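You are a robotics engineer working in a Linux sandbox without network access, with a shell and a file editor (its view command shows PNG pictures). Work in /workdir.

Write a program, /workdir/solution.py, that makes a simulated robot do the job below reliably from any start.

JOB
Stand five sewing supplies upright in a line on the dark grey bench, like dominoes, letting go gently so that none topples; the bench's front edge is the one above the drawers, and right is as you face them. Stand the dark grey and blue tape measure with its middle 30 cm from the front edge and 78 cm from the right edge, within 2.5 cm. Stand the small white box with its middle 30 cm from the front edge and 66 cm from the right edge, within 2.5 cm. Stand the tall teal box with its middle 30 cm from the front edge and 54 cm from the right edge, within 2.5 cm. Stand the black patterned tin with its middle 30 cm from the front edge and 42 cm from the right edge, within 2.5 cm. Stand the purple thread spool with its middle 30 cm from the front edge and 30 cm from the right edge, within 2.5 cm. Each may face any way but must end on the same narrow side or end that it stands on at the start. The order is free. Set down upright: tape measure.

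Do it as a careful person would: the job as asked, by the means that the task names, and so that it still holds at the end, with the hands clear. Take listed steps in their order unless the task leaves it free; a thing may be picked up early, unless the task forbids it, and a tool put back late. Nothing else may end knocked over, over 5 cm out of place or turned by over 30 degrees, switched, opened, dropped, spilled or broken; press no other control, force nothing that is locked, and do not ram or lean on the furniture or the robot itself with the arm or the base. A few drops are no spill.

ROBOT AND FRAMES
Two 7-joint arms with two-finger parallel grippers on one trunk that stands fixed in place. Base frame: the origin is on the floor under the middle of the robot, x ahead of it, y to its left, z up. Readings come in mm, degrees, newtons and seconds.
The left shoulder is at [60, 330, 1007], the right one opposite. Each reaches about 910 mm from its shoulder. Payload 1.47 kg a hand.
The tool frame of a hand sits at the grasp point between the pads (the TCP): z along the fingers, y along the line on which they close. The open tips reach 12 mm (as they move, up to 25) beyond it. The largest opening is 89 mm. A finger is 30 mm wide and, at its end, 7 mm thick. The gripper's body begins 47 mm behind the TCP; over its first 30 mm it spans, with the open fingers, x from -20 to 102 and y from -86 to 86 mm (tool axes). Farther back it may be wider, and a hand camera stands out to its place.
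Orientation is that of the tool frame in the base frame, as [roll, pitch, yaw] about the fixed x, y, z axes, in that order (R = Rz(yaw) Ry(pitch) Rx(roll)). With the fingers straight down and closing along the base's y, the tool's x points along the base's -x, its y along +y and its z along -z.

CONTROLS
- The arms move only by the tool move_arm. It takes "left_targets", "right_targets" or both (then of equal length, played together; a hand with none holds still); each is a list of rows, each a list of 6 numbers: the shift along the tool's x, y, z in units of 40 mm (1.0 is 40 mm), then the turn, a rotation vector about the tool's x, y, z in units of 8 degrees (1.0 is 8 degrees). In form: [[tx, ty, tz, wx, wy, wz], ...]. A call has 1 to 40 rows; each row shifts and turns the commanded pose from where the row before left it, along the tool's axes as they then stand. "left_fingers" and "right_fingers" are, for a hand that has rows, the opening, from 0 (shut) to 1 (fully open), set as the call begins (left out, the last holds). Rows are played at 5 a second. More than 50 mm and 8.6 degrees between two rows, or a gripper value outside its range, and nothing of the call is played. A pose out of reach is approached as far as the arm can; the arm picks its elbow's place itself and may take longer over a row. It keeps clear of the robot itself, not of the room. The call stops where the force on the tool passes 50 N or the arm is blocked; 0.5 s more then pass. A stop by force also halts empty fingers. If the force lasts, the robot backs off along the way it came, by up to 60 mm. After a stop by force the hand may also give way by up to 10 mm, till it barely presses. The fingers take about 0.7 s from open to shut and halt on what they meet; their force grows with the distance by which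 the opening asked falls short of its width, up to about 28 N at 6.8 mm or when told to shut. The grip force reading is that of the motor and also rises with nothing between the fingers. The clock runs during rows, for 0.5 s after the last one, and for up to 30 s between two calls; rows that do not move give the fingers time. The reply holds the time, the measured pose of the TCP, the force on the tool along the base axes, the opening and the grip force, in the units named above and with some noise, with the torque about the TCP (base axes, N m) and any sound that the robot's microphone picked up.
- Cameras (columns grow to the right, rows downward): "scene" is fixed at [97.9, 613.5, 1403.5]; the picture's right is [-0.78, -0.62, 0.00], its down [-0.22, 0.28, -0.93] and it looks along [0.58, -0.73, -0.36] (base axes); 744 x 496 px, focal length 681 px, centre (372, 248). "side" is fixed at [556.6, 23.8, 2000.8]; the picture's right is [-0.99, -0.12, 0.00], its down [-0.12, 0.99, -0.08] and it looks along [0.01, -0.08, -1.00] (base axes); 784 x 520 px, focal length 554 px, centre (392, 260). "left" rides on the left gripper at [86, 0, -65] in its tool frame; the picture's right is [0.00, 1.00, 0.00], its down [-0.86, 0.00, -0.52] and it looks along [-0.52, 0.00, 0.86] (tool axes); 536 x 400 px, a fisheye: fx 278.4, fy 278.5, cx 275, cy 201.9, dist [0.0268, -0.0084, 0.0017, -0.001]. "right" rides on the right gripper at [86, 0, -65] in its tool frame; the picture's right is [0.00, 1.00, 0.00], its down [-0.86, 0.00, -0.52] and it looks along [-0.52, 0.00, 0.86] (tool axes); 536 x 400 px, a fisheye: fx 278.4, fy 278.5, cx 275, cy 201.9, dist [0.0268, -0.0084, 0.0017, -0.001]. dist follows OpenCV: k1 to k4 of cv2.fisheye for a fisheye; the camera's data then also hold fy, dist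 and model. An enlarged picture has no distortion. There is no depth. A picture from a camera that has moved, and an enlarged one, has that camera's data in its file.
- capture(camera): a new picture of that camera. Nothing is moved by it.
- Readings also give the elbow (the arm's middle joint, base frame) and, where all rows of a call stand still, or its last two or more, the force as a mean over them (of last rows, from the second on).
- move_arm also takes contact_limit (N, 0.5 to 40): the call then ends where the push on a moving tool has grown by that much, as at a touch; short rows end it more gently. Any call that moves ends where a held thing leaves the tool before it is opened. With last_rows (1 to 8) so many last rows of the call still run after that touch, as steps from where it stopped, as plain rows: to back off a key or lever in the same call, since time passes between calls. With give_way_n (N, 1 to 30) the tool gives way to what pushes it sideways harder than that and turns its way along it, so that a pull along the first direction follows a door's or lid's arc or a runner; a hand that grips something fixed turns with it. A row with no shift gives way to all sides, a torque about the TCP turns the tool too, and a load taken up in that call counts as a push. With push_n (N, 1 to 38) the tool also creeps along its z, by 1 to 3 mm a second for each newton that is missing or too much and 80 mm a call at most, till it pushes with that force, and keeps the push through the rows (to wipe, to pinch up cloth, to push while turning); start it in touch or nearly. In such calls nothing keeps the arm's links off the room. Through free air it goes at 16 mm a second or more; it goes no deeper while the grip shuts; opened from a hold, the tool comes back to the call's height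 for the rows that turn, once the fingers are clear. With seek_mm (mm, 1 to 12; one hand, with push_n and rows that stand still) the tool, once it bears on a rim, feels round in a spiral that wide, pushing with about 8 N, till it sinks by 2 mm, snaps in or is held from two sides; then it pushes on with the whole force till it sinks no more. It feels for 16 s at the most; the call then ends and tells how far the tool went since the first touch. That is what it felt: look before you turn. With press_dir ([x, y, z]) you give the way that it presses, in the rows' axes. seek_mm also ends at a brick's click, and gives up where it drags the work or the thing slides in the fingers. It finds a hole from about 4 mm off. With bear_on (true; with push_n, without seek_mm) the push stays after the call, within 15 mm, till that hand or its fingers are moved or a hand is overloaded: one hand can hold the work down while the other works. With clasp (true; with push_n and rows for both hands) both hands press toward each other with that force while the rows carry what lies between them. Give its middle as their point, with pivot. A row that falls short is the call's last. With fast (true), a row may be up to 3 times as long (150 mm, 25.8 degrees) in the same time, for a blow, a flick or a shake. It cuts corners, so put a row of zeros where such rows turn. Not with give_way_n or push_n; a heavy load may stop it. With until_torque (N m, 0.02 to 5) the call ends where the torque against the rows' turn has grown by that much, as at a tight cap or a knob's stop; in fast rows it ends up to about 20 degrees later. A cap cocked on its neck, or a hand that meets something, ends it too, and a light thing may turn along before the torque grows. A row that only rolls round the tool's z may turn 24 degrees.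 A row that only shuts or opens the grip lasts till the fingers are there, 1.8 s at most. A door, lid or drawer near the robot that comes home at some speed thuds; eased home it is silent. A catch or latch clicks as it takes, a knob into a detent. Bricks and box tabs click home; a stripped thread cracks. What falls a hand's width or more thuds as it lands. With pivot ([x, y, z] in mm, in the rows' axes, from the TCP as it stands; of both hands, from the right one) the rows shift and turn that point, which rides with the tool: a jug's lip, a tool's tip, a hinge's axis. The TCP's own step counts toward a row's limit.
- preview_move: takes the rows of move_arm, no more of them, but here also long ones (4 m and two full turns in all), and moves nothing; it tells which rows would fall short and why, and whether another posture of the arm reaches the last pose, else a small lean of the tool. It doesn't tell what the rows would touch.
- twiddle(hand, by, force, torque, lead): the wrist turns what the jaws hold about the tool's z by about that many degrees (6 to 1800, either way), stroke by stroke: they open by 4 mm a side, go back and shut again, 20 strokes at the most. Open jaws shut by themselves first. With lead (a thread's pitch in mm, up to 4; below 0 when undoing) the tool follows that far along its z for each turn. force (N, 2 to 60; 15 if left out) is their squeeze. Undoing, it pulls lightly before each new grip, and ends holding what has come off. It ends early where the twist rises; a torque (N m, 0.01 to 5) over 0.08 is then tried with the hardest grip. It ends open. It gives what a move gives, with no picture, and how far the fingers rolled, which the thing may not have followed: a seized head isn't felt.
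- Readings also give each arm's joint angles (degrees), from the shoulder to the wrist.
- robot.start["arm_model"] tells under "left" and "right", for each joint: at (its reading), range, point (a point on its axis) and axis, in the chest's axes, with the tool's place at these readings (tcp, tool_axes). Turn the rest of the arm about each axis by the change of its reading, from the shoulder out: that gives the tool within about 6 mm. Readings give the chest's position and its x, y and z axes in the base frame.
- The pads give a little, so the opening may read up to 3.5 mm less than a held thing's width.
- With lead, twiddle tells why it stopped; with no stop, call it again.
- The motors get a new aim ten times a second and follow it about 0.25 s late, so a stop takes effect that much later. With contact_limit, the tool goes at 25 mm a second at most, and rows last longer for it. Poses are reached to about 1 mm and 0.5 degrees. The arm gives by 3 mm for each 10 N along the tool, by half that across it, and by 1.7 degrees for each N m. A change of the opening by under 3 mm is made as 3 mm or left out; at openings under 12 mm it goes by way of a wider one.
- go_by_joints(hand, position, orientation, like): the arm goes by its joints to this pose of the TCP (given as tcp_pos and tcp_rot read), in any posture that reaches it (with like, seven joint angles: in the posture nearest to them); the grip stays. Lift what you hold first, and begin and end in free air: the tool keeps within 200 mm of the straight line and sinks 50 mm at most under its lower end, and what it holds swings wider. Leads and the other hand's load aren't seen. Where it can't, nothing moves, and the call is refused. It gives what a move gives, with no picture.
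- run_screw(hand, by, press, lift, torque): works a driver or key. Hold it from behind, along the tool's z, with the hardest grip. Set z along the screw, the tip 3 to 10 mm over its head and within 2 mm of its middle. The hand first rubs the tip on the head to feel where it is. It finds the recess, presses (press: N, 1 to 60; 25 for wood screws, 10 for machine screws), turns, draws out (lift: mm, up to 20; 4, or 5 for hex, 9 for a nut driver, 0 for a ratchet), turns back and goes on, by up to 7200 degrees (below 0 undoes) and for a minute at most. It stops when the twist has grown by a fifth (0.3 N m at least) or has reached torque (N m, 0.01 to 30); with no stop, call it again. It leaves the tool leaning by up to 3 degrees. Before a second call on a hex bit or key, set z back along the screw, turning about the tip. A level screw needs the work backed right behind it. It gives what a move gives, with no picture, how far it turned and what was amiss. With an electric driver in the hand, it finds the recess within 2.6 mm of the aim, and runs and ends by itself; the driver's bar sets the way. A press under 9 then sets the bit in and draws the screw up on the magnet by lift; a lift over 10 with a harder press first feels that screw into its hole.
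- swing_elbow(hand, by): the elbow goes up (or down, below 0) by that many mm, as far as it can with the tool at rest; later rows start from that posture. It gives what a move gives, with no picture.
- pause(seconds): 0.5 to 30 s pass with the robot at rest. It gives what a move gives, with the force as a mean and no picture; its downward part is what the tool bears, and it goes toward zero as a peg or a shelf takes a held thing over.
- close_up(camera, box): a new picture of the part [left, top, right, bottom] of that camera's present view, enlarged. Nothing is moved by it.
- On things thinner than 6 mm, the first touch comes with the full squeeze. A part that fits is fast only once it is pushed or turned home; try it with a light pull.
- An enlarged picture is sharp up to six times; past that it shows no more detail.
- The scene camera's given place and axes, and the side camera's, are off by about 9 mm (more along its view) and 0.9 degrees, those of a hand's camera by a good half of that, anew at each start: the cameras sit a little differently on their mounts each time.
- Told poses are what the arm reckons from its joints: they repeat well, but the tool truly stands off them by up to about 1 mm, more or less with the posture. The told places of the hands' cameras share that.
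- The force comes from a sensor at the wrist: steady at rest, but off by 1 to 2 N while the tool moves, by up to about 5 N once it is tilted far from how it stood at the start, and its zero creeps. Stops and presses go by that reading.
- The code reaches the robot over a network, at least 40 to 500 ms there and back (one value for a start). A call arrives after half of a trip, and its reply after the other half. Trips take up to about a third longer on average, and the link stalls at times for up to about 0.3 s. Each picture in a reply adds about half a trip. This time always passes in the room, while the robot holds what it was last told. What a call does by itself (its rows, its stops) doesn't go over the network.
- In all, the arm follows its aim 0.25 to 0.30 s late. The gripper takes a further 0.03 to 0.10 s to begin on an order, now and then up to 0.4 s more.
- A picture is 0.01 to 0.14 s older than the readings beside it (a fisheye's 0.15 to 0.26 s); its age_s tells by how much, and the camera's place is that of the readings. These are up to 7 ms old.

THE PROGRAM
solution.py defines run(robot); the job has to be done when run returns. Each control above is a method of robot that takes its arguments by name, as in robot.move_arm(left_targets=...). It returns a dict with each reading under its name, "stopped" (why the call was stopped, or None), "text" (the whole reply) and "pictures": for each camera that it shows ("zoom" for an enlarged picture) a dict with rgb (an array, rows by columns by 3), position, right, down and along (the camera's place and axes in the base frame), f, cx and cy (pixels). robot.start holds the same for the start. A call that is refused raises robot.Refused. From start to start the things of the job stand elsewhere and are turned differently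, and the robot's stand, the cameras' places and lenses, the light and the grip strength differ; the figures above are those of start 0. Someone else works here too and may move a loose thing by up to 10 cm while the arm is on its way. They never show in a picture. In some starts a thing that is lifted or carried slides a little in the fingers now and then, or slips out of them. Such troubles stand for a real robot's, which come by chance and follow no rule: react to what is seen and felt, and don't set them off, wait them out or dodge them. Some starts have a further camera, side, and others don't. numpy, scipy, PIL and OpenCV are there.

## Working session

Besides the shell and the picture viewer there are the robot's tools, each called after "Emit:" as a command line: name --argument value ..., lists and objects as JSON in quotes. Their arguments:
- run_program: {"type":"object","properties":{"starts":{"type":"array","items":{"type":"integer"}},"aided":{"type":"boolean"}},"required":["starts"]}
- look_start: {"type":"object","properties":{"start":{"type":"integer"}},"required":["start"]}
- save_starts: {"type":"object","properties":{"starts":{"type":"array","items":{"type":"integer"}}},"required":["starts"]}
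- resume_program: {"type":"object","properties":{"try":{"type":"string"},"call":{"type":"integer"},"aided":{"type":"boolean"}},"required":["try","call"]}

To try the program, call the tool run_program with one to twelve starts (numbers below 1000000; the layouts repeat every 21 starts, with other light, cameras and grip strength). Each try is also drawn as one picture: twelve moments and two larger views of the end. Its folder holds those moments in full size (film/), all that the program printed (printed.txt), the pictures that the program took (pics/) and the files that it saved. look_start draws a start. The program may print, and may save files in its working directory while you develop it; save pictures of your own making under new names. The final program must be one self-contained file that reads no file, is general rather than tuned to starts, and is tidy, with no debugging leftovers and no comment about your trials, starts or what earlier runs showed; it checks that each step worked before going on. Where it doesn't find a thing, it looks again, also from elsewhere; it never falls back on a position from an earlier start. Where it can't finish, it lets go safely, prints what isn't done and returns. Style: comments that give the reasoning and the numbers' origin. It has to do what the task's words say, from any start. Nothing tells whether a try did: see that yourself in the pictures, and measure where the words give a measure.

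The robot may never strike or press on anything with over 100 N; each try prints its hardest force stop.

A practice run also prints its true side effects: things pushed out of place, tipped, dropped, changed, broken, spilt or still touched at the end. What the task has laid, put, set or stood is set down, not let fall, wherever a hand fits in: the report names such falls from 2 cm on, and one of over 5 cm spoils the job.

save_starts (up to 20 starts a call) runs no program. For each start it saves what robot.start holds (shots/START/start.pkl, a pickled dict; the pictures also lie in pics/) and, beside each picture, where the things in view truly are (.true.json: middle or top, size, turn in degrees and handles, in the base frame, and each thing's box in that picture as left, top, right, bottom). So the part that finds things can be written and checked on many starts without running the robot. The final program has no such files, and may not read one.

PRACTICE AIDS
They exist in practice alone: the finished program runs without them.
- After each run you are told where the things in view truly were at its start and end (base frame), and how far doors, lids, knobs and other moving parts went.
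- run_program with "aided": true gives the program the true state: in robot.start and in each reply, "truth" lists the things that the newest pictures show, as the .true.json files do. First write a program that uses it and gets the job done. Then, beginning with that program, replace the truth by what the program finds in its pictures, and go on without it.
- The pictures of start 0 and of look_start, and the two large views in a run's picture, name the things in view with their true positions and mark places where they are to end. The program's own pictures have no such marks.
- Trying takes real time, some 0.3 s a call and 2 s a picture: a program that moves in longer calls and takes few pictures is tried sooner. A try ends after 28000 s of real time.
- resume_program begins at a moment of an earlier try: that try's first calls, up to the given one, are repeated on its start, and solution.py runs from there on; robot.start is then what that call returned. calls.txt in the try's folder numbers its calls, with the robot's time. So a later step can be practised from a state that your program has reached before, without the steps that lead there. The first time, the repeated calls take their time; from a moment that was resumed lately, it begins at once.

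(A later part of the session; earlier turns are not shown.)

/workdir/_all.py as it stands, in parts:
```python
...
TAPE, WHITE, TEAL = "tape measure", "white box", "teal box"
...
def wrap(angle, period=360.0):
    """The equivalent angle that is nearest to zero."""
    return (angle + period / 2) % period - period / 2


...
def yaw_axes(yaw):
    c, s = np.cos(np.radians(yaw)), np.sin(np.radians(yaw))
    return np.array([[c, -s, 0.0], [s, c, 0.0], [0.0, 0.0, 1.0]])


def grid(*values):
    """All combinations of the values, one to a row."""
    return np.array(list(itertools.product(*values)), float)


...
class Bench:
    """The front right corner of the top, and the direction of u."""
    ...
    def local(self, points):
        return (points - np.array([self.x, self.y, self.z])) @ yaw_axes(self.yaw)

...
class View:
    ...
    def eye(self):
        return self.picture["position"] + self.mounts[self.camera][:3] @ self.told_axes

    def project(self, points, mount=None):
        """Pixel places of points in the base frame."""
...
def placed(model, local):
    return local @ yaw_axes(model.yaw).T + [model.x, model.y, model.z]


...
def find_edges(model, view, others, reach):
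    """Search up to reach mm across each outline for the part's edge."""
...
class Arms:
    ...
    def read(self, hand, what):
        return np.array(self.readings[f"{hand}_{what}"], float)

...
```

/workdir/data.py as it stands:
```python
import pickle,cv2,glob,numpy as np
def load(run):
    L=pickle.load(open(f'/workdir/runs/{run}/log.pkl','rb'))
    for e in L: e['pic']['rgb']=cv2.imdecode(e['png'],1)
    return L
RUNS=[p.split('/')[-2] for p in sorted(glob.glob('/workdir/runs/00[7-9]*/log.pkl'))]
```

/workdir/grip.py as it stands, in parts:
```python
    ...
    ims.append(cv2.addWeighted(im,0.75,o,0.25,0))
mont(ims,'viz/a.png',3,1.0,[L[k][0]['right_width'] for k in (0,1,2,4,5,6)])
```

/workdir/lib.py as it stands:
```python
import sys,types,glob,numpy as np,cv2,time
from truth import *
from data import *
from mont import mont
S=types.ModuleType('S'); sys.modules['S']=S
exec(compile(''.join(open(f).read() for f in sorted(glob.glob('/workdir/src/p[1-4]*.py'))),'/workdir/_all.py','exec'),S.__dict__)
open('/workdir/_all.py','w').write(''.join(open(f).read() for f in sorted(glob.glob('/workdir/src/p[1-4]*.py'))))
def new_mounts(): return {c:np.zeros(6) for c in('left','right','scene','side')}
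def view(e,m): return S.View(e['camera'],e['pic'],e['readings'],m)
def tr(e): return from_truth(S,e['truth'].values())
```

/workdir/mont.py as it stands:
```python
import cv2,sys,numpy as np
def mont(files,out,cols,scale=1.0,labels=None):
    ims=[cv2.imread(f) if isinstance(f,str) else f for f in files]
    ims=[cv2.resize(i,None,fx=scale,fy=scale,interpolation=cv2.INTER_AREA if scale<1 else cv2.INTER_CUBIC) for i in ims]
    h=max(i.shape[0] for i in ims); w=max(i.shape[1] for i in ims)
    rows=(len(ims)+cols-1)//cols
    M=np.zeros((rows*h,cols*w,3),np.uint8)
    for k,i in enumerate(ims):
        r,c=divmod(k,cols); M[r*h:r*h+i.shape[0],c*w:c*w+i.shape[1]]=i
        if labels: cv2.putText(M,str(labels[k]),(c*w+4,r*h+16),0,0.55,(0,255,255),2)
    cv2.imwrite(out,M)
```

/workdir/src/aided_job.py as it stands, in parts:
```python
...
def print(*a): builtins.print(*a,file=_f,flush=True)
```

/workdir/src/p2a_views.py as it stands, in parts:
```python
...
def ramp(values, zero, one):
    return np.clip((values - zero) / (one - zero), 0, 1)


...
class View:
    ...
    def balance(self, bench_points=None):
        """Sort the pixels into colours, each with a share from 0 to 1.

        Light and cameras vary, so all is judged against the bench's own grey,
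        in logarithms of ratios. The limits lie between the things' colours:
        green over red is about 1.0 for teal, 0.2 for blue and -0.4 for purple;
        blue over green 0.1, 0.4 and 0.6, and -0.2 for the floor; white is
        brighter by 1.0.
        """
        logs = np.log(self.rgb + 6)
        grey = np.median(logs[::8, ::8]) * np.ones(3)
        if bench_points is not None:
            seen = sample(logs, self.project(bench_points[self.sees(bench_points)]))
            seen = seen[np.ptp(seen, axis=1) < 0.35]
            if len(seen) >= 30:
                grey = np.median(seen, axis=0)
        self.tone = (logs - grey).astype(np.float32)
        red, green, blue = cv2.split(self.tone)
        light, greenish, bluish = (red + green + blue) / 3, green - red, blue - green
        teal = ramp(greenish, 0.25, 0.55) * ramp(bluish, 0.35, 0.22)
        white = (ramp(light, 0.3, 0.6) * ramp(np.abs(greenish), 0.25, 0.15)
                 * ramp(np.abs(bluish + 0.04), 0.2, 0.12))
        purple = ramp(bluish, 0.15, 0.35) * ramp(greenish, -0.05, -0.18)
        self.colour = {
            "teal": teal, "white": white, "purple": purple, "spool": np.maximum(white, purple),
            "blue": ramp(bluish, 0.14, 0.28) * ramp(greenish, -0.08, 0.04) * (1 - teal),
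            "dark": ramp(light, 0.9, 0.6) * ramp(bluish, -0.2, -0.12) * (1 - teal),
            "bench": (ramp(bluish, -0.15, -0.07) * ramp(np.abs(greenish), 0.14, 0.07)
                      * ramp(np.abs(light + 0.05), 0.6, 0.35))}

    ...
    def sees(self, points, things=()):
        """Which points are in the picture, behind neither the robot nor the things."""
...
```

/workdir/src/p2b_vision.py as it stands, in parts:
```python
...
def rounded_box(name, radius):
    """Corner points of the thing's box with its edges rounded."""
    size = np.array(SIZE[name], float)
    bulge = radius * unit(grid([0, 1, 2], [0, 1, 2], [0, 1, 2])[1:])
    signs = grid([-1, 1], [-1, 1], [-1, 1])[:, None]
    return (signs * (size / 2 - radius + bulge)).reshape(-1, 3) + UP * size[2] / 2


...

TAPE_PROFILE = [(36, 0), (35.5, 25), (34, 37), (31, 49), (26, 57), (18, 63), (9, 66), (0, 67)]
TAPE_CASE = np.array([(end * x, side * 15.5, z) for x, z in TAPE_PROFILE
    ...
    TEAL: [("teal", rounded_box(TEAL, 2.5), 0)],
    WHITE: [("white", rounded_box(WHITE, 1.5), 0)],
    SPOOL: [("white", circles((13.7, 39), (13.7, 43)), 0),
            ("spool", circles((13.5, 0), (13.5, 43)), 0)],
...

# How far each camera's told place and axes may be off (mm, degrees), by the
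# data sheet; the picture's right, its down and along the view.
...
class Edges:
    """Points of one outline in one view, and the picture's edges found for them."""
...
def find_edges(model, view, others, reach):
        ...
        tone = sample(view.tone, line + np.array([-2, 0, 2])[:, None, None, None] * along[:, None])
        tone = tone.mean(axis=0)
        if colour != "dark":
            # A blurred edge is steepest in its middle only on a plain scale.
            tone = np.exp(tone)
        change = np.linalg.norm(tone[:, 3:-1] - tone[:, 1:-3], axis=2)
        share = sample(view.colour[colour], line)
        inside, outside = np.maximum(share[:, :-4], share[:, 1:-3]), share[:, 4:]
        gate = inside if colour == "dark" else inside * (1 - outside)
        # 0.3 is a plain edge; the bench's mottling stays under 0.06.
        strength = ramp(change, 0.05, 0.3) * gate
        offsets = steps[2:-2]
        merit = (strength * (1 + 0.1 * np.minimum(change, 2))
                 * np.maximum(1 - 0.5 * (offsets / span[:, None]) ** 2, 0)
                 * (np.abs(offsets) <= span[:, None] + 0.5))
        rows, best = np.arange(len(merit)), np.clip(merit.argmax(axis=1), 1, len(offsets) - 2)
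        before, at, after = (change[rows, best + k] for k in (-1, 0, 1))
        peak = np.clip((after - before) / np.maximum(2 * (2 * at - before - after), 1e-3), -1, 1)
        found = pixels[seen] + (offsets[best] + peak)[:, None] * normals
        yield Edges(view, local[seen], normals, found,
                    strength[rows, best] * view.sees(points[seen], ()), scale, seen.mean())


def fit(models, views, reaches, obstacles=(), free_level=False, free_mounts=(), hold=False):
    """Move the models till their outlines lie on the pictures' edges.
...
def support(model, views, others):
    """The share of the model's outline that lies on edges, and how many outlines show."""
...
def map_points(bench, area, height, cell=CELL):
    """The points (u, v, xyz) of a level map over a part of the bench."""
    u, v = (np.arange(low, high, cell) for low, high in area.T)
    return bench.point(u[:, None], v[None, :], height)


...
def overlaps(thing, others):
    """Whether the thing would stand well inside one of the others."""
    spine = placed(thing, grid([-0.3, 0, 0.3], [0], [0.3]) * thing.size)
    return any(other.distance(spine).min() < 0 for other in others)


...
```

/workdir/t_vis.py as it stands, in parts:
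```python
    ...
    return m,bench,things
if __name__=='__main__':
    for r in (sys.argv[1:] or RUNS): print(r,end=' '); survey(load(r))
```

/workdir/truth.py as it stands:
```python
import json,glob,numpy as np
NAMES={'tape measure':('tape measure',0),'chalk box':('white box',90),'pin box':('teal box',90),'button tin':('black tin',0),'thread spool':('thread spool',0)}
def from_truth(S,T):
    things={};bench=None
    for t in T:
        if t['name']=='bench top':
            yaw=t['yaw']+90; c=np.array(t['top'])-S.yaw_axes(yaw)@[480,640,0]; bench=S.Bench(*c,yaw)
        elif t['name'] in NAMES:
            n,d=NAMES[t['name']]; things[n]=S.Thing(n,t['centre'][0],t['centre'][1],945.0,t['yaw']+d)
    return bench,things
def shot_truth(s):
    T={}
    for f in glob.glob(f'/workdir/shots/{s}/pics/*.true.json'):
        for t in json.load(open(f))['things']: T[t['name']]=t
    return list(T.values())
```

View /workdir/viz/crop.png

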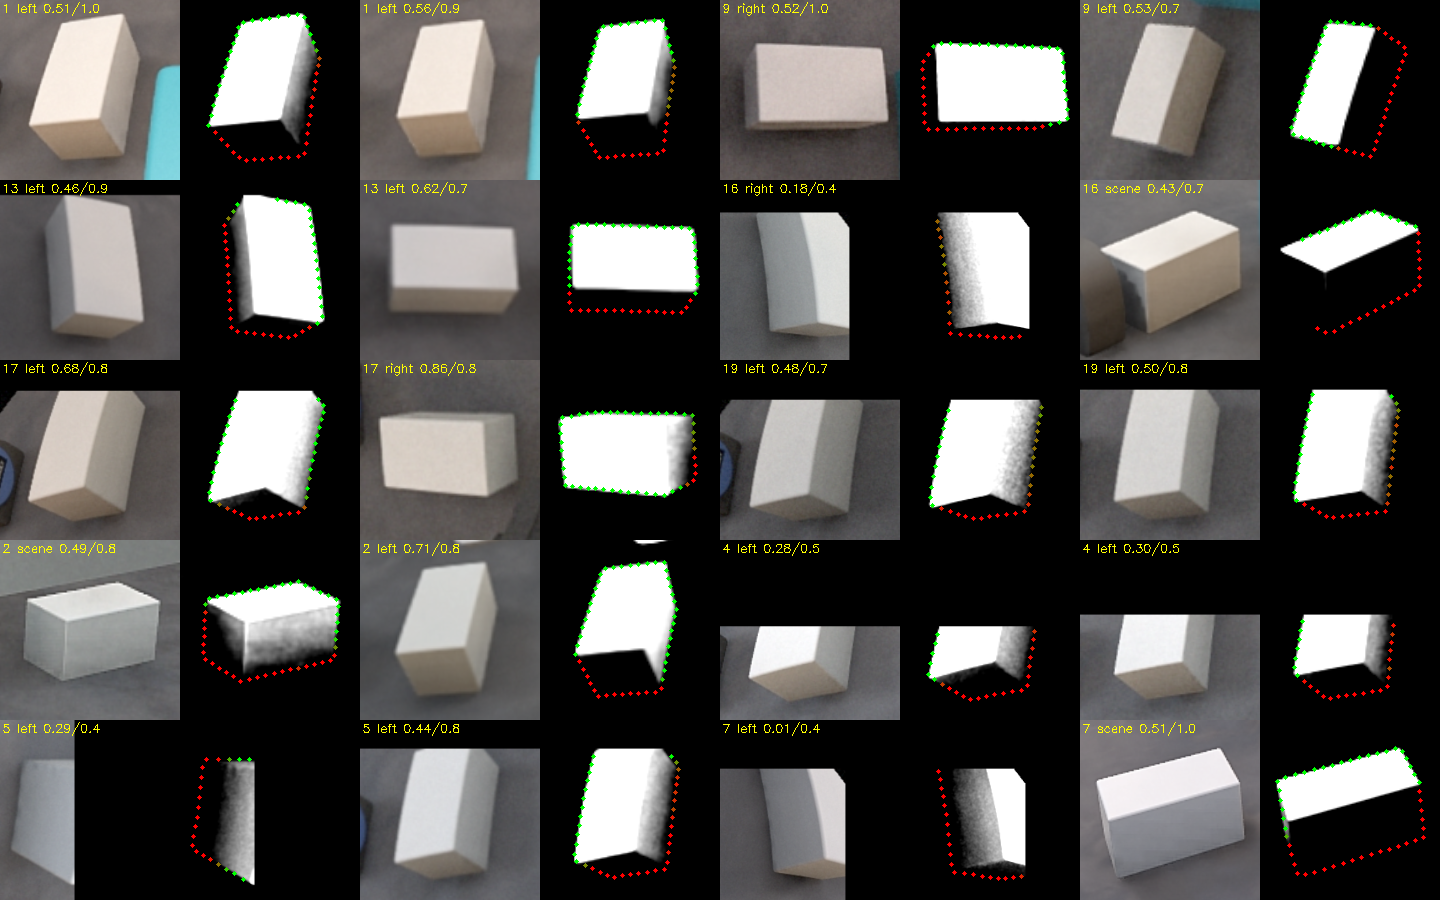

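```bash
cd /workdir; python - <<'E'
import re
p='src/p2b_vision.py'; s=open(p).read()
s=s.replace('''    WHITE: [("white", rounded_box(WHITE, 1.5), 0)],
''','''    WHITE: [("lit", WHITE_BOX[WHITE_BOX[:, 2] > 25], 0), ("pale", WHITE_BOX, 0)],
''')
s=s.replace('''TAPE_PROFILE = [''','''WHITE_BOX = rounded_box(WHITE, 1.5)
TAPE_PROFILE = [''')
s=s.replace('''        gate = inside if colour == "dark" else inside * (1 - outside)
''','''        gate = inside if colour in SHARED_COLOURS else inside * (1 - outside)
''')
s=s.replace('''# How far each camera's told''','''# What lies round a part may be of these colours too; any edge then counts.
SHARED_COLOURS = ("dark", "pale", "lit")

# How far each camera's told''')
s=s.replace('''        yield Edges(view, local[seen], normals, found,
                    strength[rows, best] * view.sees(points[seen], ()), scale, seen.mean())''','''        yield Edges(view, local[seen], normals, found, strength[rows, best], scale, seen.mean())''')
open(p,'w').write(s)
p='src/p2a_views.py'; s=open(p).read()
s=s.replace('''            "teal": teal, "white": white, "purple": purple, "spool": np.maximum(white, purple),
''','''            "teal": teal, "white": white, "purple": purple, "spool": np.maximum(white, purple),
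            "lit": white, "pale": ramp(light, -0.4, 0.0) * ramp(bluish, 0.25, 0.15) * (1 - teal),
''')
open(p,'w').write(s)
E
cat > t_sup.py <<'E'
from lib import *
import pickle,random,collections
cal=pickle.load(open('cal.pkl','rb'))
def groups(L):
    G=[]
    for e in L:
        if e['tag'] in('start','first','survey') or e['tag'].startswith(('shut','carried')): continue
        if G and G[-1][0]['tag']==e['tag'] and e['camera'] not in S.HANDS: G[-1].append(e)
        else: G.append([e])
    return G
def mk(e,m,bench):
    v=view(e,m); v.balance(S.map_points(bench,np.array([[20,100],[420,900]]),0,15).reshape(-1,3)); return v
if __name__=='__main__':
    rng=np.random.default_rng(0); rows=[]
    for r in RUNS:
        L=load(r); m,b=cal[r]; bench=S.Bench(*b)
        for g in groups(L):
            _,th=tr(g[-1]); th={n:S.replace(t,z=bench.z) for n,t in th.items()}
            for e in g:
                v=mk(e,m,bench)
                for n,t in th.items():
                    others=[x for x in th.values() if x is not t]
                    p=S.replace(t,x=t.x+rng.normal(0,1.5),y=t.y+rng.normal(0,1.5),yaw=t.yaw+rng.normal(0,1))
                    f,=S.fit([p],[v],(6,4,3,2,2),others); s,a=S.support(f,[v],others)
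                    d=rng.uniform(15,100); an=rng.uniform(0,6.28)
                    w=S.replace(t,x=t.x+d*np.cos(an),y=t.y+d*np.sin(an),yaw=t.yaw+rng.normal(0,10))
                    w,=S.fit([w],[v],(6,4,3,2,2),others); ws,wa=S.support(w,[v],others)
                    rows.append(dict(run=r,tag=e['tag'].split(':')[0],target=e['tag'].endswith(n),cam='hand' if e['camera'] in S.HANDS else e['camera'],n=n,s=s,a=a,err=np.hypot(f.x-t.x,f.y-t.y),yerr=abs(S.wrap(f.yaw-t.yaw,180)),ws=ws,wa=wa,wd=np.hypot(w.x-t.x,w.y-t.y),wov=S.overlaps(w,others)))
    pickle.dump(rows,open('sup.pkl','wb'))
E
cat > t_sup2.py <<'E'
import pickle,numpy as np
R=pickle.load(open('sup.pkl','rb'))
q=lambda x,p:' '.join('%.2f'%np.percentile(x,k) for k in p) if len(x) else '-'
for n in sorted({r['n'] for r in R}):
    print(n)
    for lab,f in [(t+' tgt',lambda r,t=t:r['cam']=='hand' and r['tag']==t and r['target']) for t in('high','low','down','away')]+[('hand other',lambda r:r['cam']=='hand' and not r['target']),('scene',lambda r:r['cam']=='scene'),('side',lambda r:r['cam']=='side')]:
        X=[r for r in R if r['n']==n and f(r)]; Y=[r for r in X if r['a']>0.25]; W=[r['ws'] for r in X if r['wa']>0.25 and r['wd']>10 and not r['wov']]
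        print(f"  {lab:10s} {len(Y):3d}/{len(X):3d} amount {q([r['a'] for r in X],(0,50))} share {q([r['s'] for r in Y],(0,10,50))} err {q([r['err'] for r in Y],(50,90,100))} yaw {q([r['yerr'] for r in Y],(50,100))} wrong {q(W,(50,90,100))}")
E
time python t_sup.py; python t_sup2.py
```

```text
black tin
  high tgt    10/ 10 amount 1.00 1.00 share 0.75 0.77 0.90 err 0.90 3.90 4.54 yaw 0.14 1.13 wrong 0.17 0.34 0.54
  low tgt     10/ 10 amount 1.00 1.00 share 0.70 0.73 0.82 err 0.79 5.10 5.37 yaw 0.18 1.05 wrong 0.11 0.39 0.68
  down tgt    10/ 10 amount 0.62 0.67 share 0.73 0.75 0.82 err 2.25 8.31 8.77 yaw 0.34 1.81 wrong 0.24 0.49 0.62
  away tgt    10/ 10 amount 1.00 1.00 share 0.52 0.56 0.75 err 1.60 3.99 4.06 yaw 0.39 1.75 wrong 0.17 0.36 0.40
  hand other  71/164 amount 0.00 0.13 share 0.56 0.65 0.89 err 2.11 3.67 7.25 yaw 1.17 4.58 wrong 0.32 0.55 0.95
  scene       61/ 61 amount 0.31 0.91 share 0.04 0.76 0.97 err 1.66 3.07 4.23 yaw 0.81 4.40 wrong 0.30 0.57 0.72
  side        59/ 61 amount 0.00 0.62 share 0.59 0.71 0.87 err 1.86 5.91 7.84 yaw 1.10 3.73 wrong 0.27 0.52 0.67
tape measure
  high tgt    10/ 10 amount 3.00 3.00 share 0.69 0.70 0.74 err 1.02 1.73 2.93 yaw 0.19 0.65 wrong 0.03 0.12 0.15
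  low tgt     10/ 10 amount 3.00 3.00 share 0.62 0.62 0.63 err 0.91 1.42 1.50 yaw 0.20 0.54 wrong 0.10 0.24 0.32
  down tgt    10/ 10 amount 2.83 3.00 share 0.57 0.58 0.60 err 1.06 1.48 1.65 yaw 0.37 0.74 wrong 0.11 0.28 0.30
  away tgt    10/ 10 amount 3.00 3.00 share 0.71 0.72 0.79 err 1.02 1.82 2.55 yaw 0.33 1.95 wrong 0.09 0.53 0.55
  hand other  81/164 amount 0.00 0.12 share 0.56 0.92 0.97 err 1.30 2.79 4.24 yaw 0.67 4.53 wrong 0.15 0.39 0.70
  scene       59/ 61 amount 0.00 1.63 share 0.01 0.85 0.93 err 1.52 3.17 7.49 yaw 1.63 3.10 wrong 0.18 0.39 0.87
  side        56/ 61 amount 0.00 1.28 share 0.90 0.93 0.98 err 1.47 2.46 4.06 yaw 0.49 2.52 wrong 0.08 0.33 0.61
teal box
  high tgt    11/ 11 amount 1.00 1.00 share 0.94 0.97 1.00 err 0.61 1.13 1.41 yaw 0.06 0.17 wrong 0.00 0.44 0.54
  low tgt     11/ 11 amount 1.00 1.00 share 0.92 0.93 1.00 err 0.84 1.43 1.50 yaw 0.07 0.20 wrong 0.01 0.26 0.33
  down tgt    11/ 11 amount 0.65 0.69 share 0.87 0.89 0.93 err 1.14 1.38 1.80 yaw 0.10 0.34 wrong 0.01 0.19 0.42
  away tgt    11/ 11 amount 1.00 1.00 share 0.95 0.98 1.00 err 0.61 1.13 1.23 yaw 0.16 0.30 wrong 0.00 0.00 0.42
  hand other 116/160 amount 0.00 0.35 share 0.89 1.00 1.00 err 1.28 2.41 3.48 yaw 0.26 2.68 wrong 0.01 0.33 0.60
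  scene       60/ 61 amount 0.00 0.75 share 0.00 0.92 1.00 err 1.88 2.88 6.48 yaw 0.36 3.60 wrong 0.03 0.28 0.68
  side        53/ 61 amount 0.00 0.67 share 0.97 1.00 1.00 err 0.70 1.23 1.39 yaw 0.16 0.61 wrong 0.00 0.41 0.71
thread spool
  high tgt    10/ 10 amount 2.00 2.00 share 0.96 0.98 1.00 err 0.81 1.37 1.60 yaw 2.26 8.45 wrong 0.00 0.13 0.15
  low tgt     10/ 10 amount 2.00 2.00 share 0.94 0.97 1.00 err 0.70 0.89 1.14 yaw 2.55 9.41 wrong 0.00 0.05 0.14
  down tgt    10/ 10 amount 2.00 2.00 share 0.94 0.99 1.00 err 0.55 0.81 1.04 yaw 2.90 8.25 wrong 0.00 0.18 0.21
  away tgt    10/ 10 amount 2.00 2.00 share 0.98 1.00 1.00 err 0.70 1.11 1.20 yaw 4.26 8.56 wrong 0.00 0.00 0.00
  hand other  70/164 amount 0.00 0.00 share 0.91 0.95 0.99 err 0.99 3.55 4.57 yaw 1.17 4.30 wrong 0.00 0.19 0.39
  scene       56/ 61 amount 0.00 1.68 share 0.00 0.42 0.99 err 2.13 3.64 5.57 yaw 1.02 3.31 wrong 0.00 0.20 0.37
  side        54/ 61 amount 0.00 1.22 share 0.41 0.98 1.00 err 0.75 1.55 1.81 yaw 0.49 2.75 wrong 0.00 0.18 0.36
white box
  high tgt    10/ 10 amount 2.00 2.00 share 1.00 1.00 1.00 err 0.55 0.94 1.12 yaw 0.05 0.20 wrong 0.08 0.29 0.37
  low tgt     10/ 10 amount 2.00 2.00 share 0.92 0.99 1.00 err 0.66 0.87 1.08 yaw 0.05 0.21 wrong 0.14 0.19 0.39
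  down tgt    10/ 10 amount 1.33 1.46 share 0.80 0.85 0.88 err 0.74 1.10 1.10 yaw 0.09 0.44 wrong 0.16 0.24 0.27
  away tgt    10/ 10 amount 2.00 2.00 share 0.99 1.00 1.00 err 0.88 1.78 1.92 yaw 0.11 0.50 wrong 0.20 0.30 0.48
  hand other 105/164 amount 0.00 1.00 share 0.87 0.98 1.00 err 0.88 1.80 3.10 yaw 0.13 0.83 wrong 0.14 0.47 1.00
  scene       59/ 61 amount 0.00 1.58 share 0.01 0.98 1.00 err 1.44 2.87 5.76 yaw 0.15 3.29 wrong 0.17 0.53 0.70
  side        59/ 61 amount 0.00 1.31 share 1.00 1.00 1.00 err 0.99 1.64 1.97 yaw 0.10 0.37 wrong 0.10 0.32 0.50
real	0m35.883s
user	0m35.788s
sys	0m0.264s
```

```bash
cd /workdir; cat > t_show.py <<'E'
from t_sup import *
def draw(e,v,things,crop=None,size=360,label=''):
    im=((e['pic']['rgb'][...,::-1]/255.)**0.6*255).astype(np.uint8)
    if crop is not None:
        P=v.project(S.placed(crop,S.grid([-.5,.5],[-.5,.5],[0,1])*crop.size)); ce=P.mean(0); h=int(np.ptp(P,axis=0).max()/2+12)
        k=size/(2*h); M=np.array([[k,0,size/2-k*ce[0]],[0,k,size/2-k*ce[1]]]); im=cv2.warpAffine(im,M,(size,size),flags=cv2.INTER_CUBIC)
    else: M=np.eye(3)[:2]; im=im.copy()
    for f in things:
        for ed in S.find_edges(f,v,[x for x in things if x is not f],1.5):
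            for q,st in zip(v.project(S.placed(f,ed.local)),ed.strength): cv2.circle(im,tuple((M@np.r_[q,1]).round().astype(int)),1,(0,int(255*min(2*st,1)),int(255*(1-min(2*st,1)))),-1)
    cv2.putText(im,label,(2,12),0,0.45,(0,255,255)); return im
def sheet(ims,cols,out):
    H=max(i.shape[0] for i in ims); W=max(i.shape[1] for i in ims)
    ims=[cv2.copyMakeBorder(i,0,H-i.shape[0],0,W-i.shape[1],0) for i in ims]
    while len(ims)%cols: ims.append(ims[0]*0)
    cv2.imwrite(out,np.vstack([np.hstack(ims[i:i+cols]) for i in range(0,len(ims),cols)]))
E
cat > t1.py <<'E'
from t_show import *
ims=[]
for r in ('008_start17','008_start19'):
    L=load(r); m,b=cal[r]; bench=S.Bench(*b)
    E=[e for e in L if e['camera']=='scene'][:2]
    for e in E:
        print(e['tag'],e['pic']['position'],e['pic']['along'])
        _,th=tr(L[12]); ims.append(draw(e,mk(e,m,bench),list(th.values()),label=r+e['tag']))
sheet(ims,2,'viz/a.png')
ims=[]
for r in RUNS:
    L=load(r); m,b=cal[r]; bench=S.Bench(*b)
    for e in L:
        if e['camera'] in S.HANDS and e['tag'] in('low:black tin','down:black tin'):
            _,th=tr(e); v=mk(e,m,bench); t=S.replace(th[S.TIN],z=bench.z); o=[x for x in th.values() if x.name!=S.TIN]
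            f,=S.fit([t],[v],(6,4,3,2,2),o); d=(f.foot-t.foot)@S.yaw_axes(t.yaw)
            ims.append((np.hypot(*d[:2]),draw(e,v,[f],f,label=f"{r[9:]} {e['tag'][:4]} {d[0]:.1f} {d[1]:.1f} yaw {t.yaw}")))
ims.sort(key=lambda x:-x[0]); sheet([i for _,i in ims[:12]],4,'viz/b.png')
E
python t1.py
```

```text
start [ 233.8 -572.8 1439.4] [ 0.49    0.7705 -0.4077]
survey [ 233.8 -572.8 1439.4] [ 0.49    0.7705 -0.4077]
start [1276.3 -327.8 1465.4] [-0.8189  0.3686 -0.4399]
survey [1276.3 -327.8 1465.4] [-0.8189  0.3686 -0.4399]
```

View /workdir/viz/a.png

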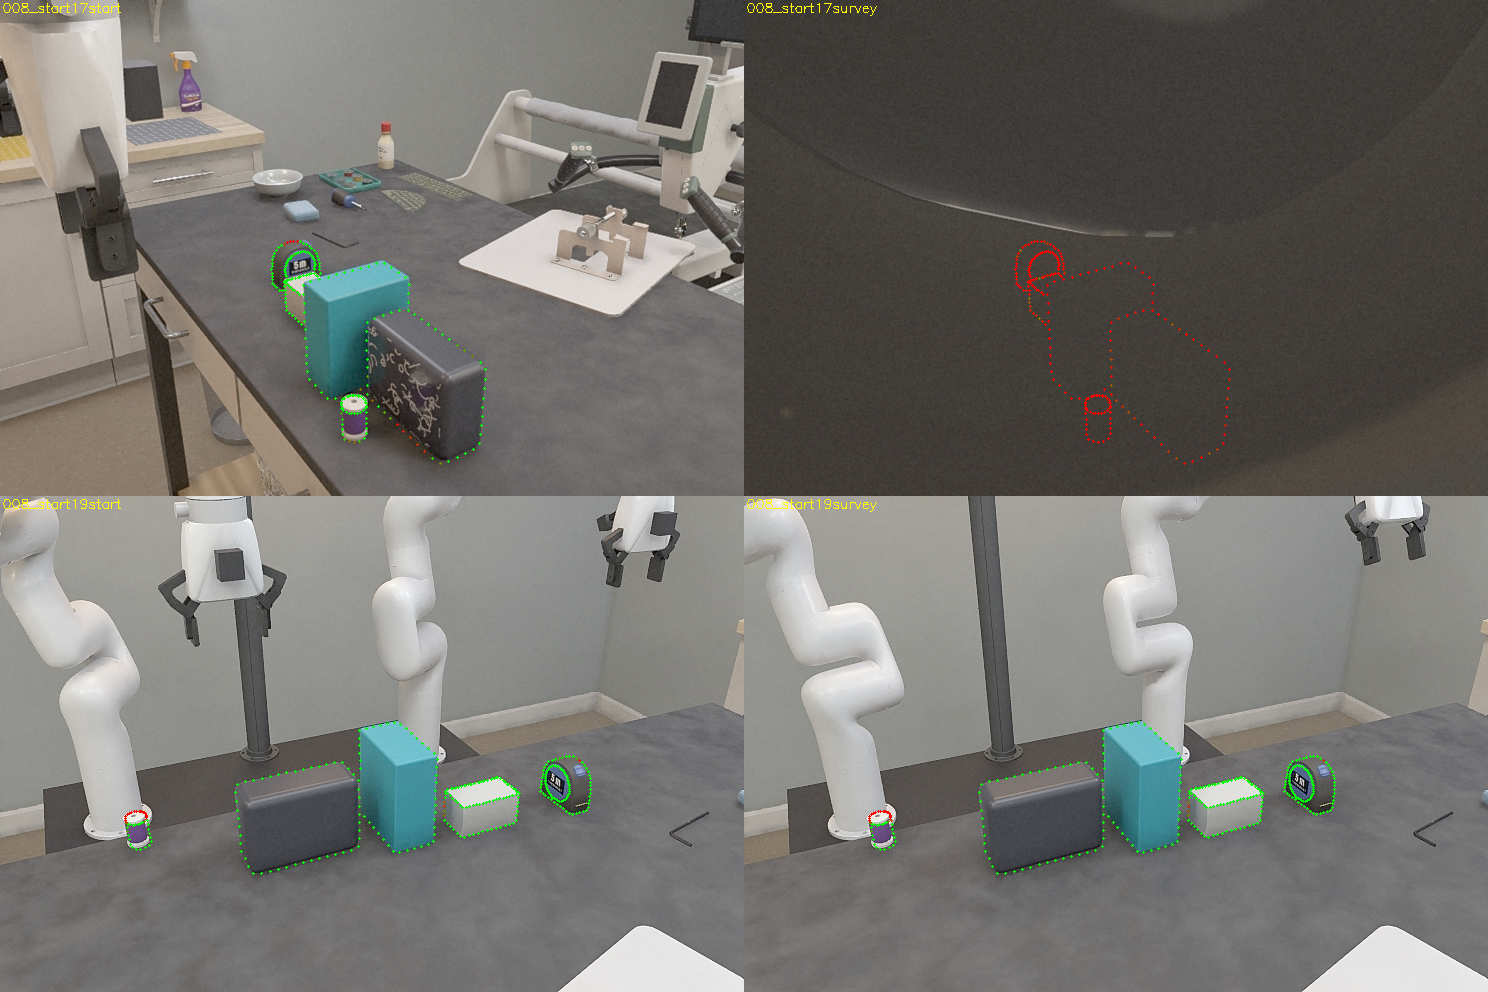

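View /workdir/viz/b.png

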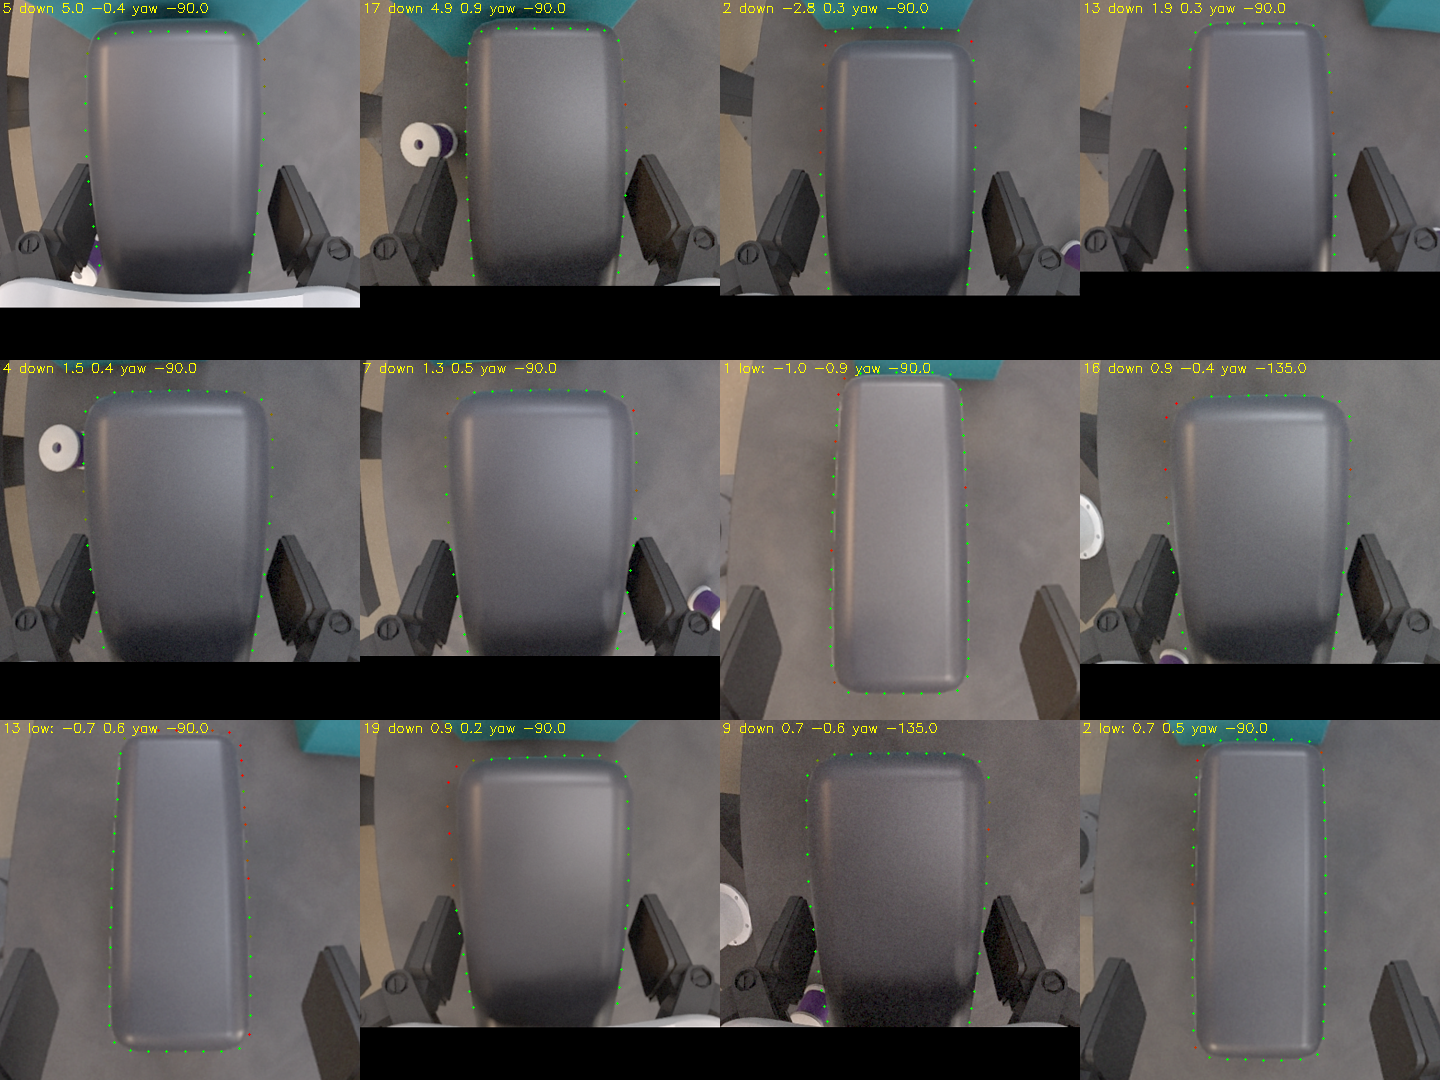

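```bash
cd /workdir; python - <<'E'
import json,numpy as np,pickle
for s in range(40):
    a=json.load(open(f'shots/{s}/pics/000_scene.json')); b=json.load(open(f'shots/{s}/pics/000_side.json'))
    st=pickle.load(open(f'shots/{s}/start.pkl','rb'))
    print(s,np.round(a['position']),round(a['f']),np.round(b['position']),np.round(st['left_tcp_pos']),np.round(st['right_tcp_pos']))
E
```

```text
0 [  98.  614. 1404.] 681 [ 557.   24. 2001.] [ 299.  116. 1272.] [ 358. -157. 1251.]
1 [1278.  720. 1378.] 553 [ 834.  348. 2054.] [ 270.  535. 1237.] [ 354. -167. 1241.]
2 [1412. -473. 1335.] 681 [ 543.  141. 2137.] [ 364.  592. 1196.] [ 354. -169. 1211.]
3 [1308. -271. 1502.] 584 [ 223.   -3. 2002.] [ 266.  539. 1257.] [ 357. -161. 1222.]
4 [1344.  238. 1481.] 618 [ 418.  174. 2030.] [ 308.  644. 1207.] [ 386.  -65. 1219.]
5 [ 722. -621. 1351.] 678 [ 297.  331. 1993.] [ 319.  636. 1204.] [ 374. -114. 1223.]
6 [1261. -428. 1418.] 655 [ 619.  279. 1908.] [ 365.  141. 1223.] [ 365. -143. 1248.]
7 [ 819.  656. 1362.] 643 [ 362. -226. 1996.] [ 372.  121. 1242.] [ 350. -177. 1249.]
8 [ 322. 1082. 1478.] 681 [ 811.  -71. 1902.] [ 346.  183. 1216.] [ 310.  -83. 1271.]
9 [  530. -1071.  1429.] 639 [ 365. -179. 1929.] [ 3.920e+02 -1.000e+00  1.178e+03] [ 264. -289. 1266.]
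10 [ 110.  680. 1273.] 681 [ 858.  -69. 1936.] [ 350.  175. 1241.] [ 362. -148. 1184.]
11 [1037. -777. 1470.] 681 [ 392.  217. 2126.] [ 349.  608. 1183.] [ 356. -163. 1198.]
12 [ 918. -665. 1494.] 534 [ 703.  377. 2071.] [ 345.  612. 1191.] [ 352. -171. 1178.]
13 [1198. -668. 1308.] 681 [ 715.  130. 2134.] [ 328.  628. 1212.] [ 360. -153. 1242.]
14 [ 204.  679. 1376.] 681 [ 593. -153. 1970.] [ 303.  104. 1267.] [ 340. -194. 1264.]
15 [1327. -272. 1455.] 636 [ 693.  193. 1967.] [ 350.  174. 1270.] [ 362. -149. 1176.]
16 [ 545.  434. 1335.] 681 [ 246. -355. 1955.] [ 319.  -34. 1150.] [ 253. -388. 1242.]
17 [ 234. -573. 1439.] 681 [ 650.  -64. 1987.] [ 314.  639. 1191.] [ 308.  -87. 1250.]
18 [1301.  244. 1453.] 681 [ 504.   -3. 1987.] [ 347.  180. 1258.] [ 357. -160. 1239.]
19 [1276. -328. 1465.] 681 [ 438.  177. 2071.] [ 345.  612. 1188.] [ 365. -142. 1192.]
20 [1292.   85. 1455.] 675 [ 570. -128. 1976.] [ 367.  137. 1237.] [ 341. -192. 1267.]
21 [1066. -727. 1445.] 572 [ 454. -292. 1963.] [ 358.  158. 1238.] [ 338. -197. 1188.]
22 [1461. -294. 1504.] 681 [ 800. -198. 2085.] [ 347.  609. 1195.] [ 370. -126. 1199.]
23 [1372. -423. 1521.] 662 [ 674.  428. 2078.] [ 364.  592. 1198.] [ 338. -198. 1217.]
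24 [ 943.  730. 1381.] 681 [ 498.  -12. 1962.] [ 354.  169. 1248.] [ 352. -173. 1253.]
25 [1268.  251. 1288.] 681 [ 764.  124. 1880.] [ 336.  202. 1217.] [ 376. -111. 1208.]
26 [1141. -325. 1381.] 676 [ 466.  240. 1892.] [ 330.  211. 1245.] [ 383.  -83. 1216.]
27 [1277.  313. 1382.] 673 [ 763.   89. 1950.] [ 281.  153. 1280.] [ 369. -132. 1193.]
28 [ 921. -902. 1316.] 678 [ 429.  180. 1949.] [ 359.  158. 1211.] [ 342. -191. 1257.]
29 [ 241.  732. 1341.] 681 [ 462.   90. 1951.] [ 296.  125. 1263.] [ 374. -116. 1208.]
30 [ 885.  341. 1327.] 681 [ 314. -606. 1892.] [ 319.  -30. 1151.] [ 343. -370. 1196.]
31 [ 654.  737. 1406.] 645 [ 497.   60. 1993.] [ 348.  179. 1211.] [ 377. -106. 1222.]
32 [ 134.  630. 1397.] 681 [ 718.   66. 1984.] [ 359.  156. 1248.] [ 357. -160. 1196.]
33 [1202. -903. 1608.] 681 [ 599.  222. 1956.] [ 343.  189. 1221.] [ 303. -104. 1258.]
34 [1022.  965. 1451.] 607 [ 658.  475. 2070.] [ 327.  628. 1177.] [ 372. -122. 1244.]
35 [1288. -318. 1436.] 671 [ 877. -124. 1902.] [ 371.  125. 1242.] [ 338. -198. 1241.]
36 [1323. -272. 1468.] 644 [ 417.  149. 1967.] [ 357.  161. 1257.] [ 363. -146. 1209.]
37 [ 975.  188. 1321.] 681 [ 551. -477. 1933.] [ 463.   -8. 1227.] [ 299. -353. 1258.]
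38 [ 839. -945. 1518.] 681 [ 514.  130. 2042.] [ 316.  639. 1221.] [ 366. -139. 1224.]
39 [1411. -167. 1273.] 607 [ 869.  -10. 1932.] [ 360.  152. 1215.] [ 369. -130. 1233.]
```

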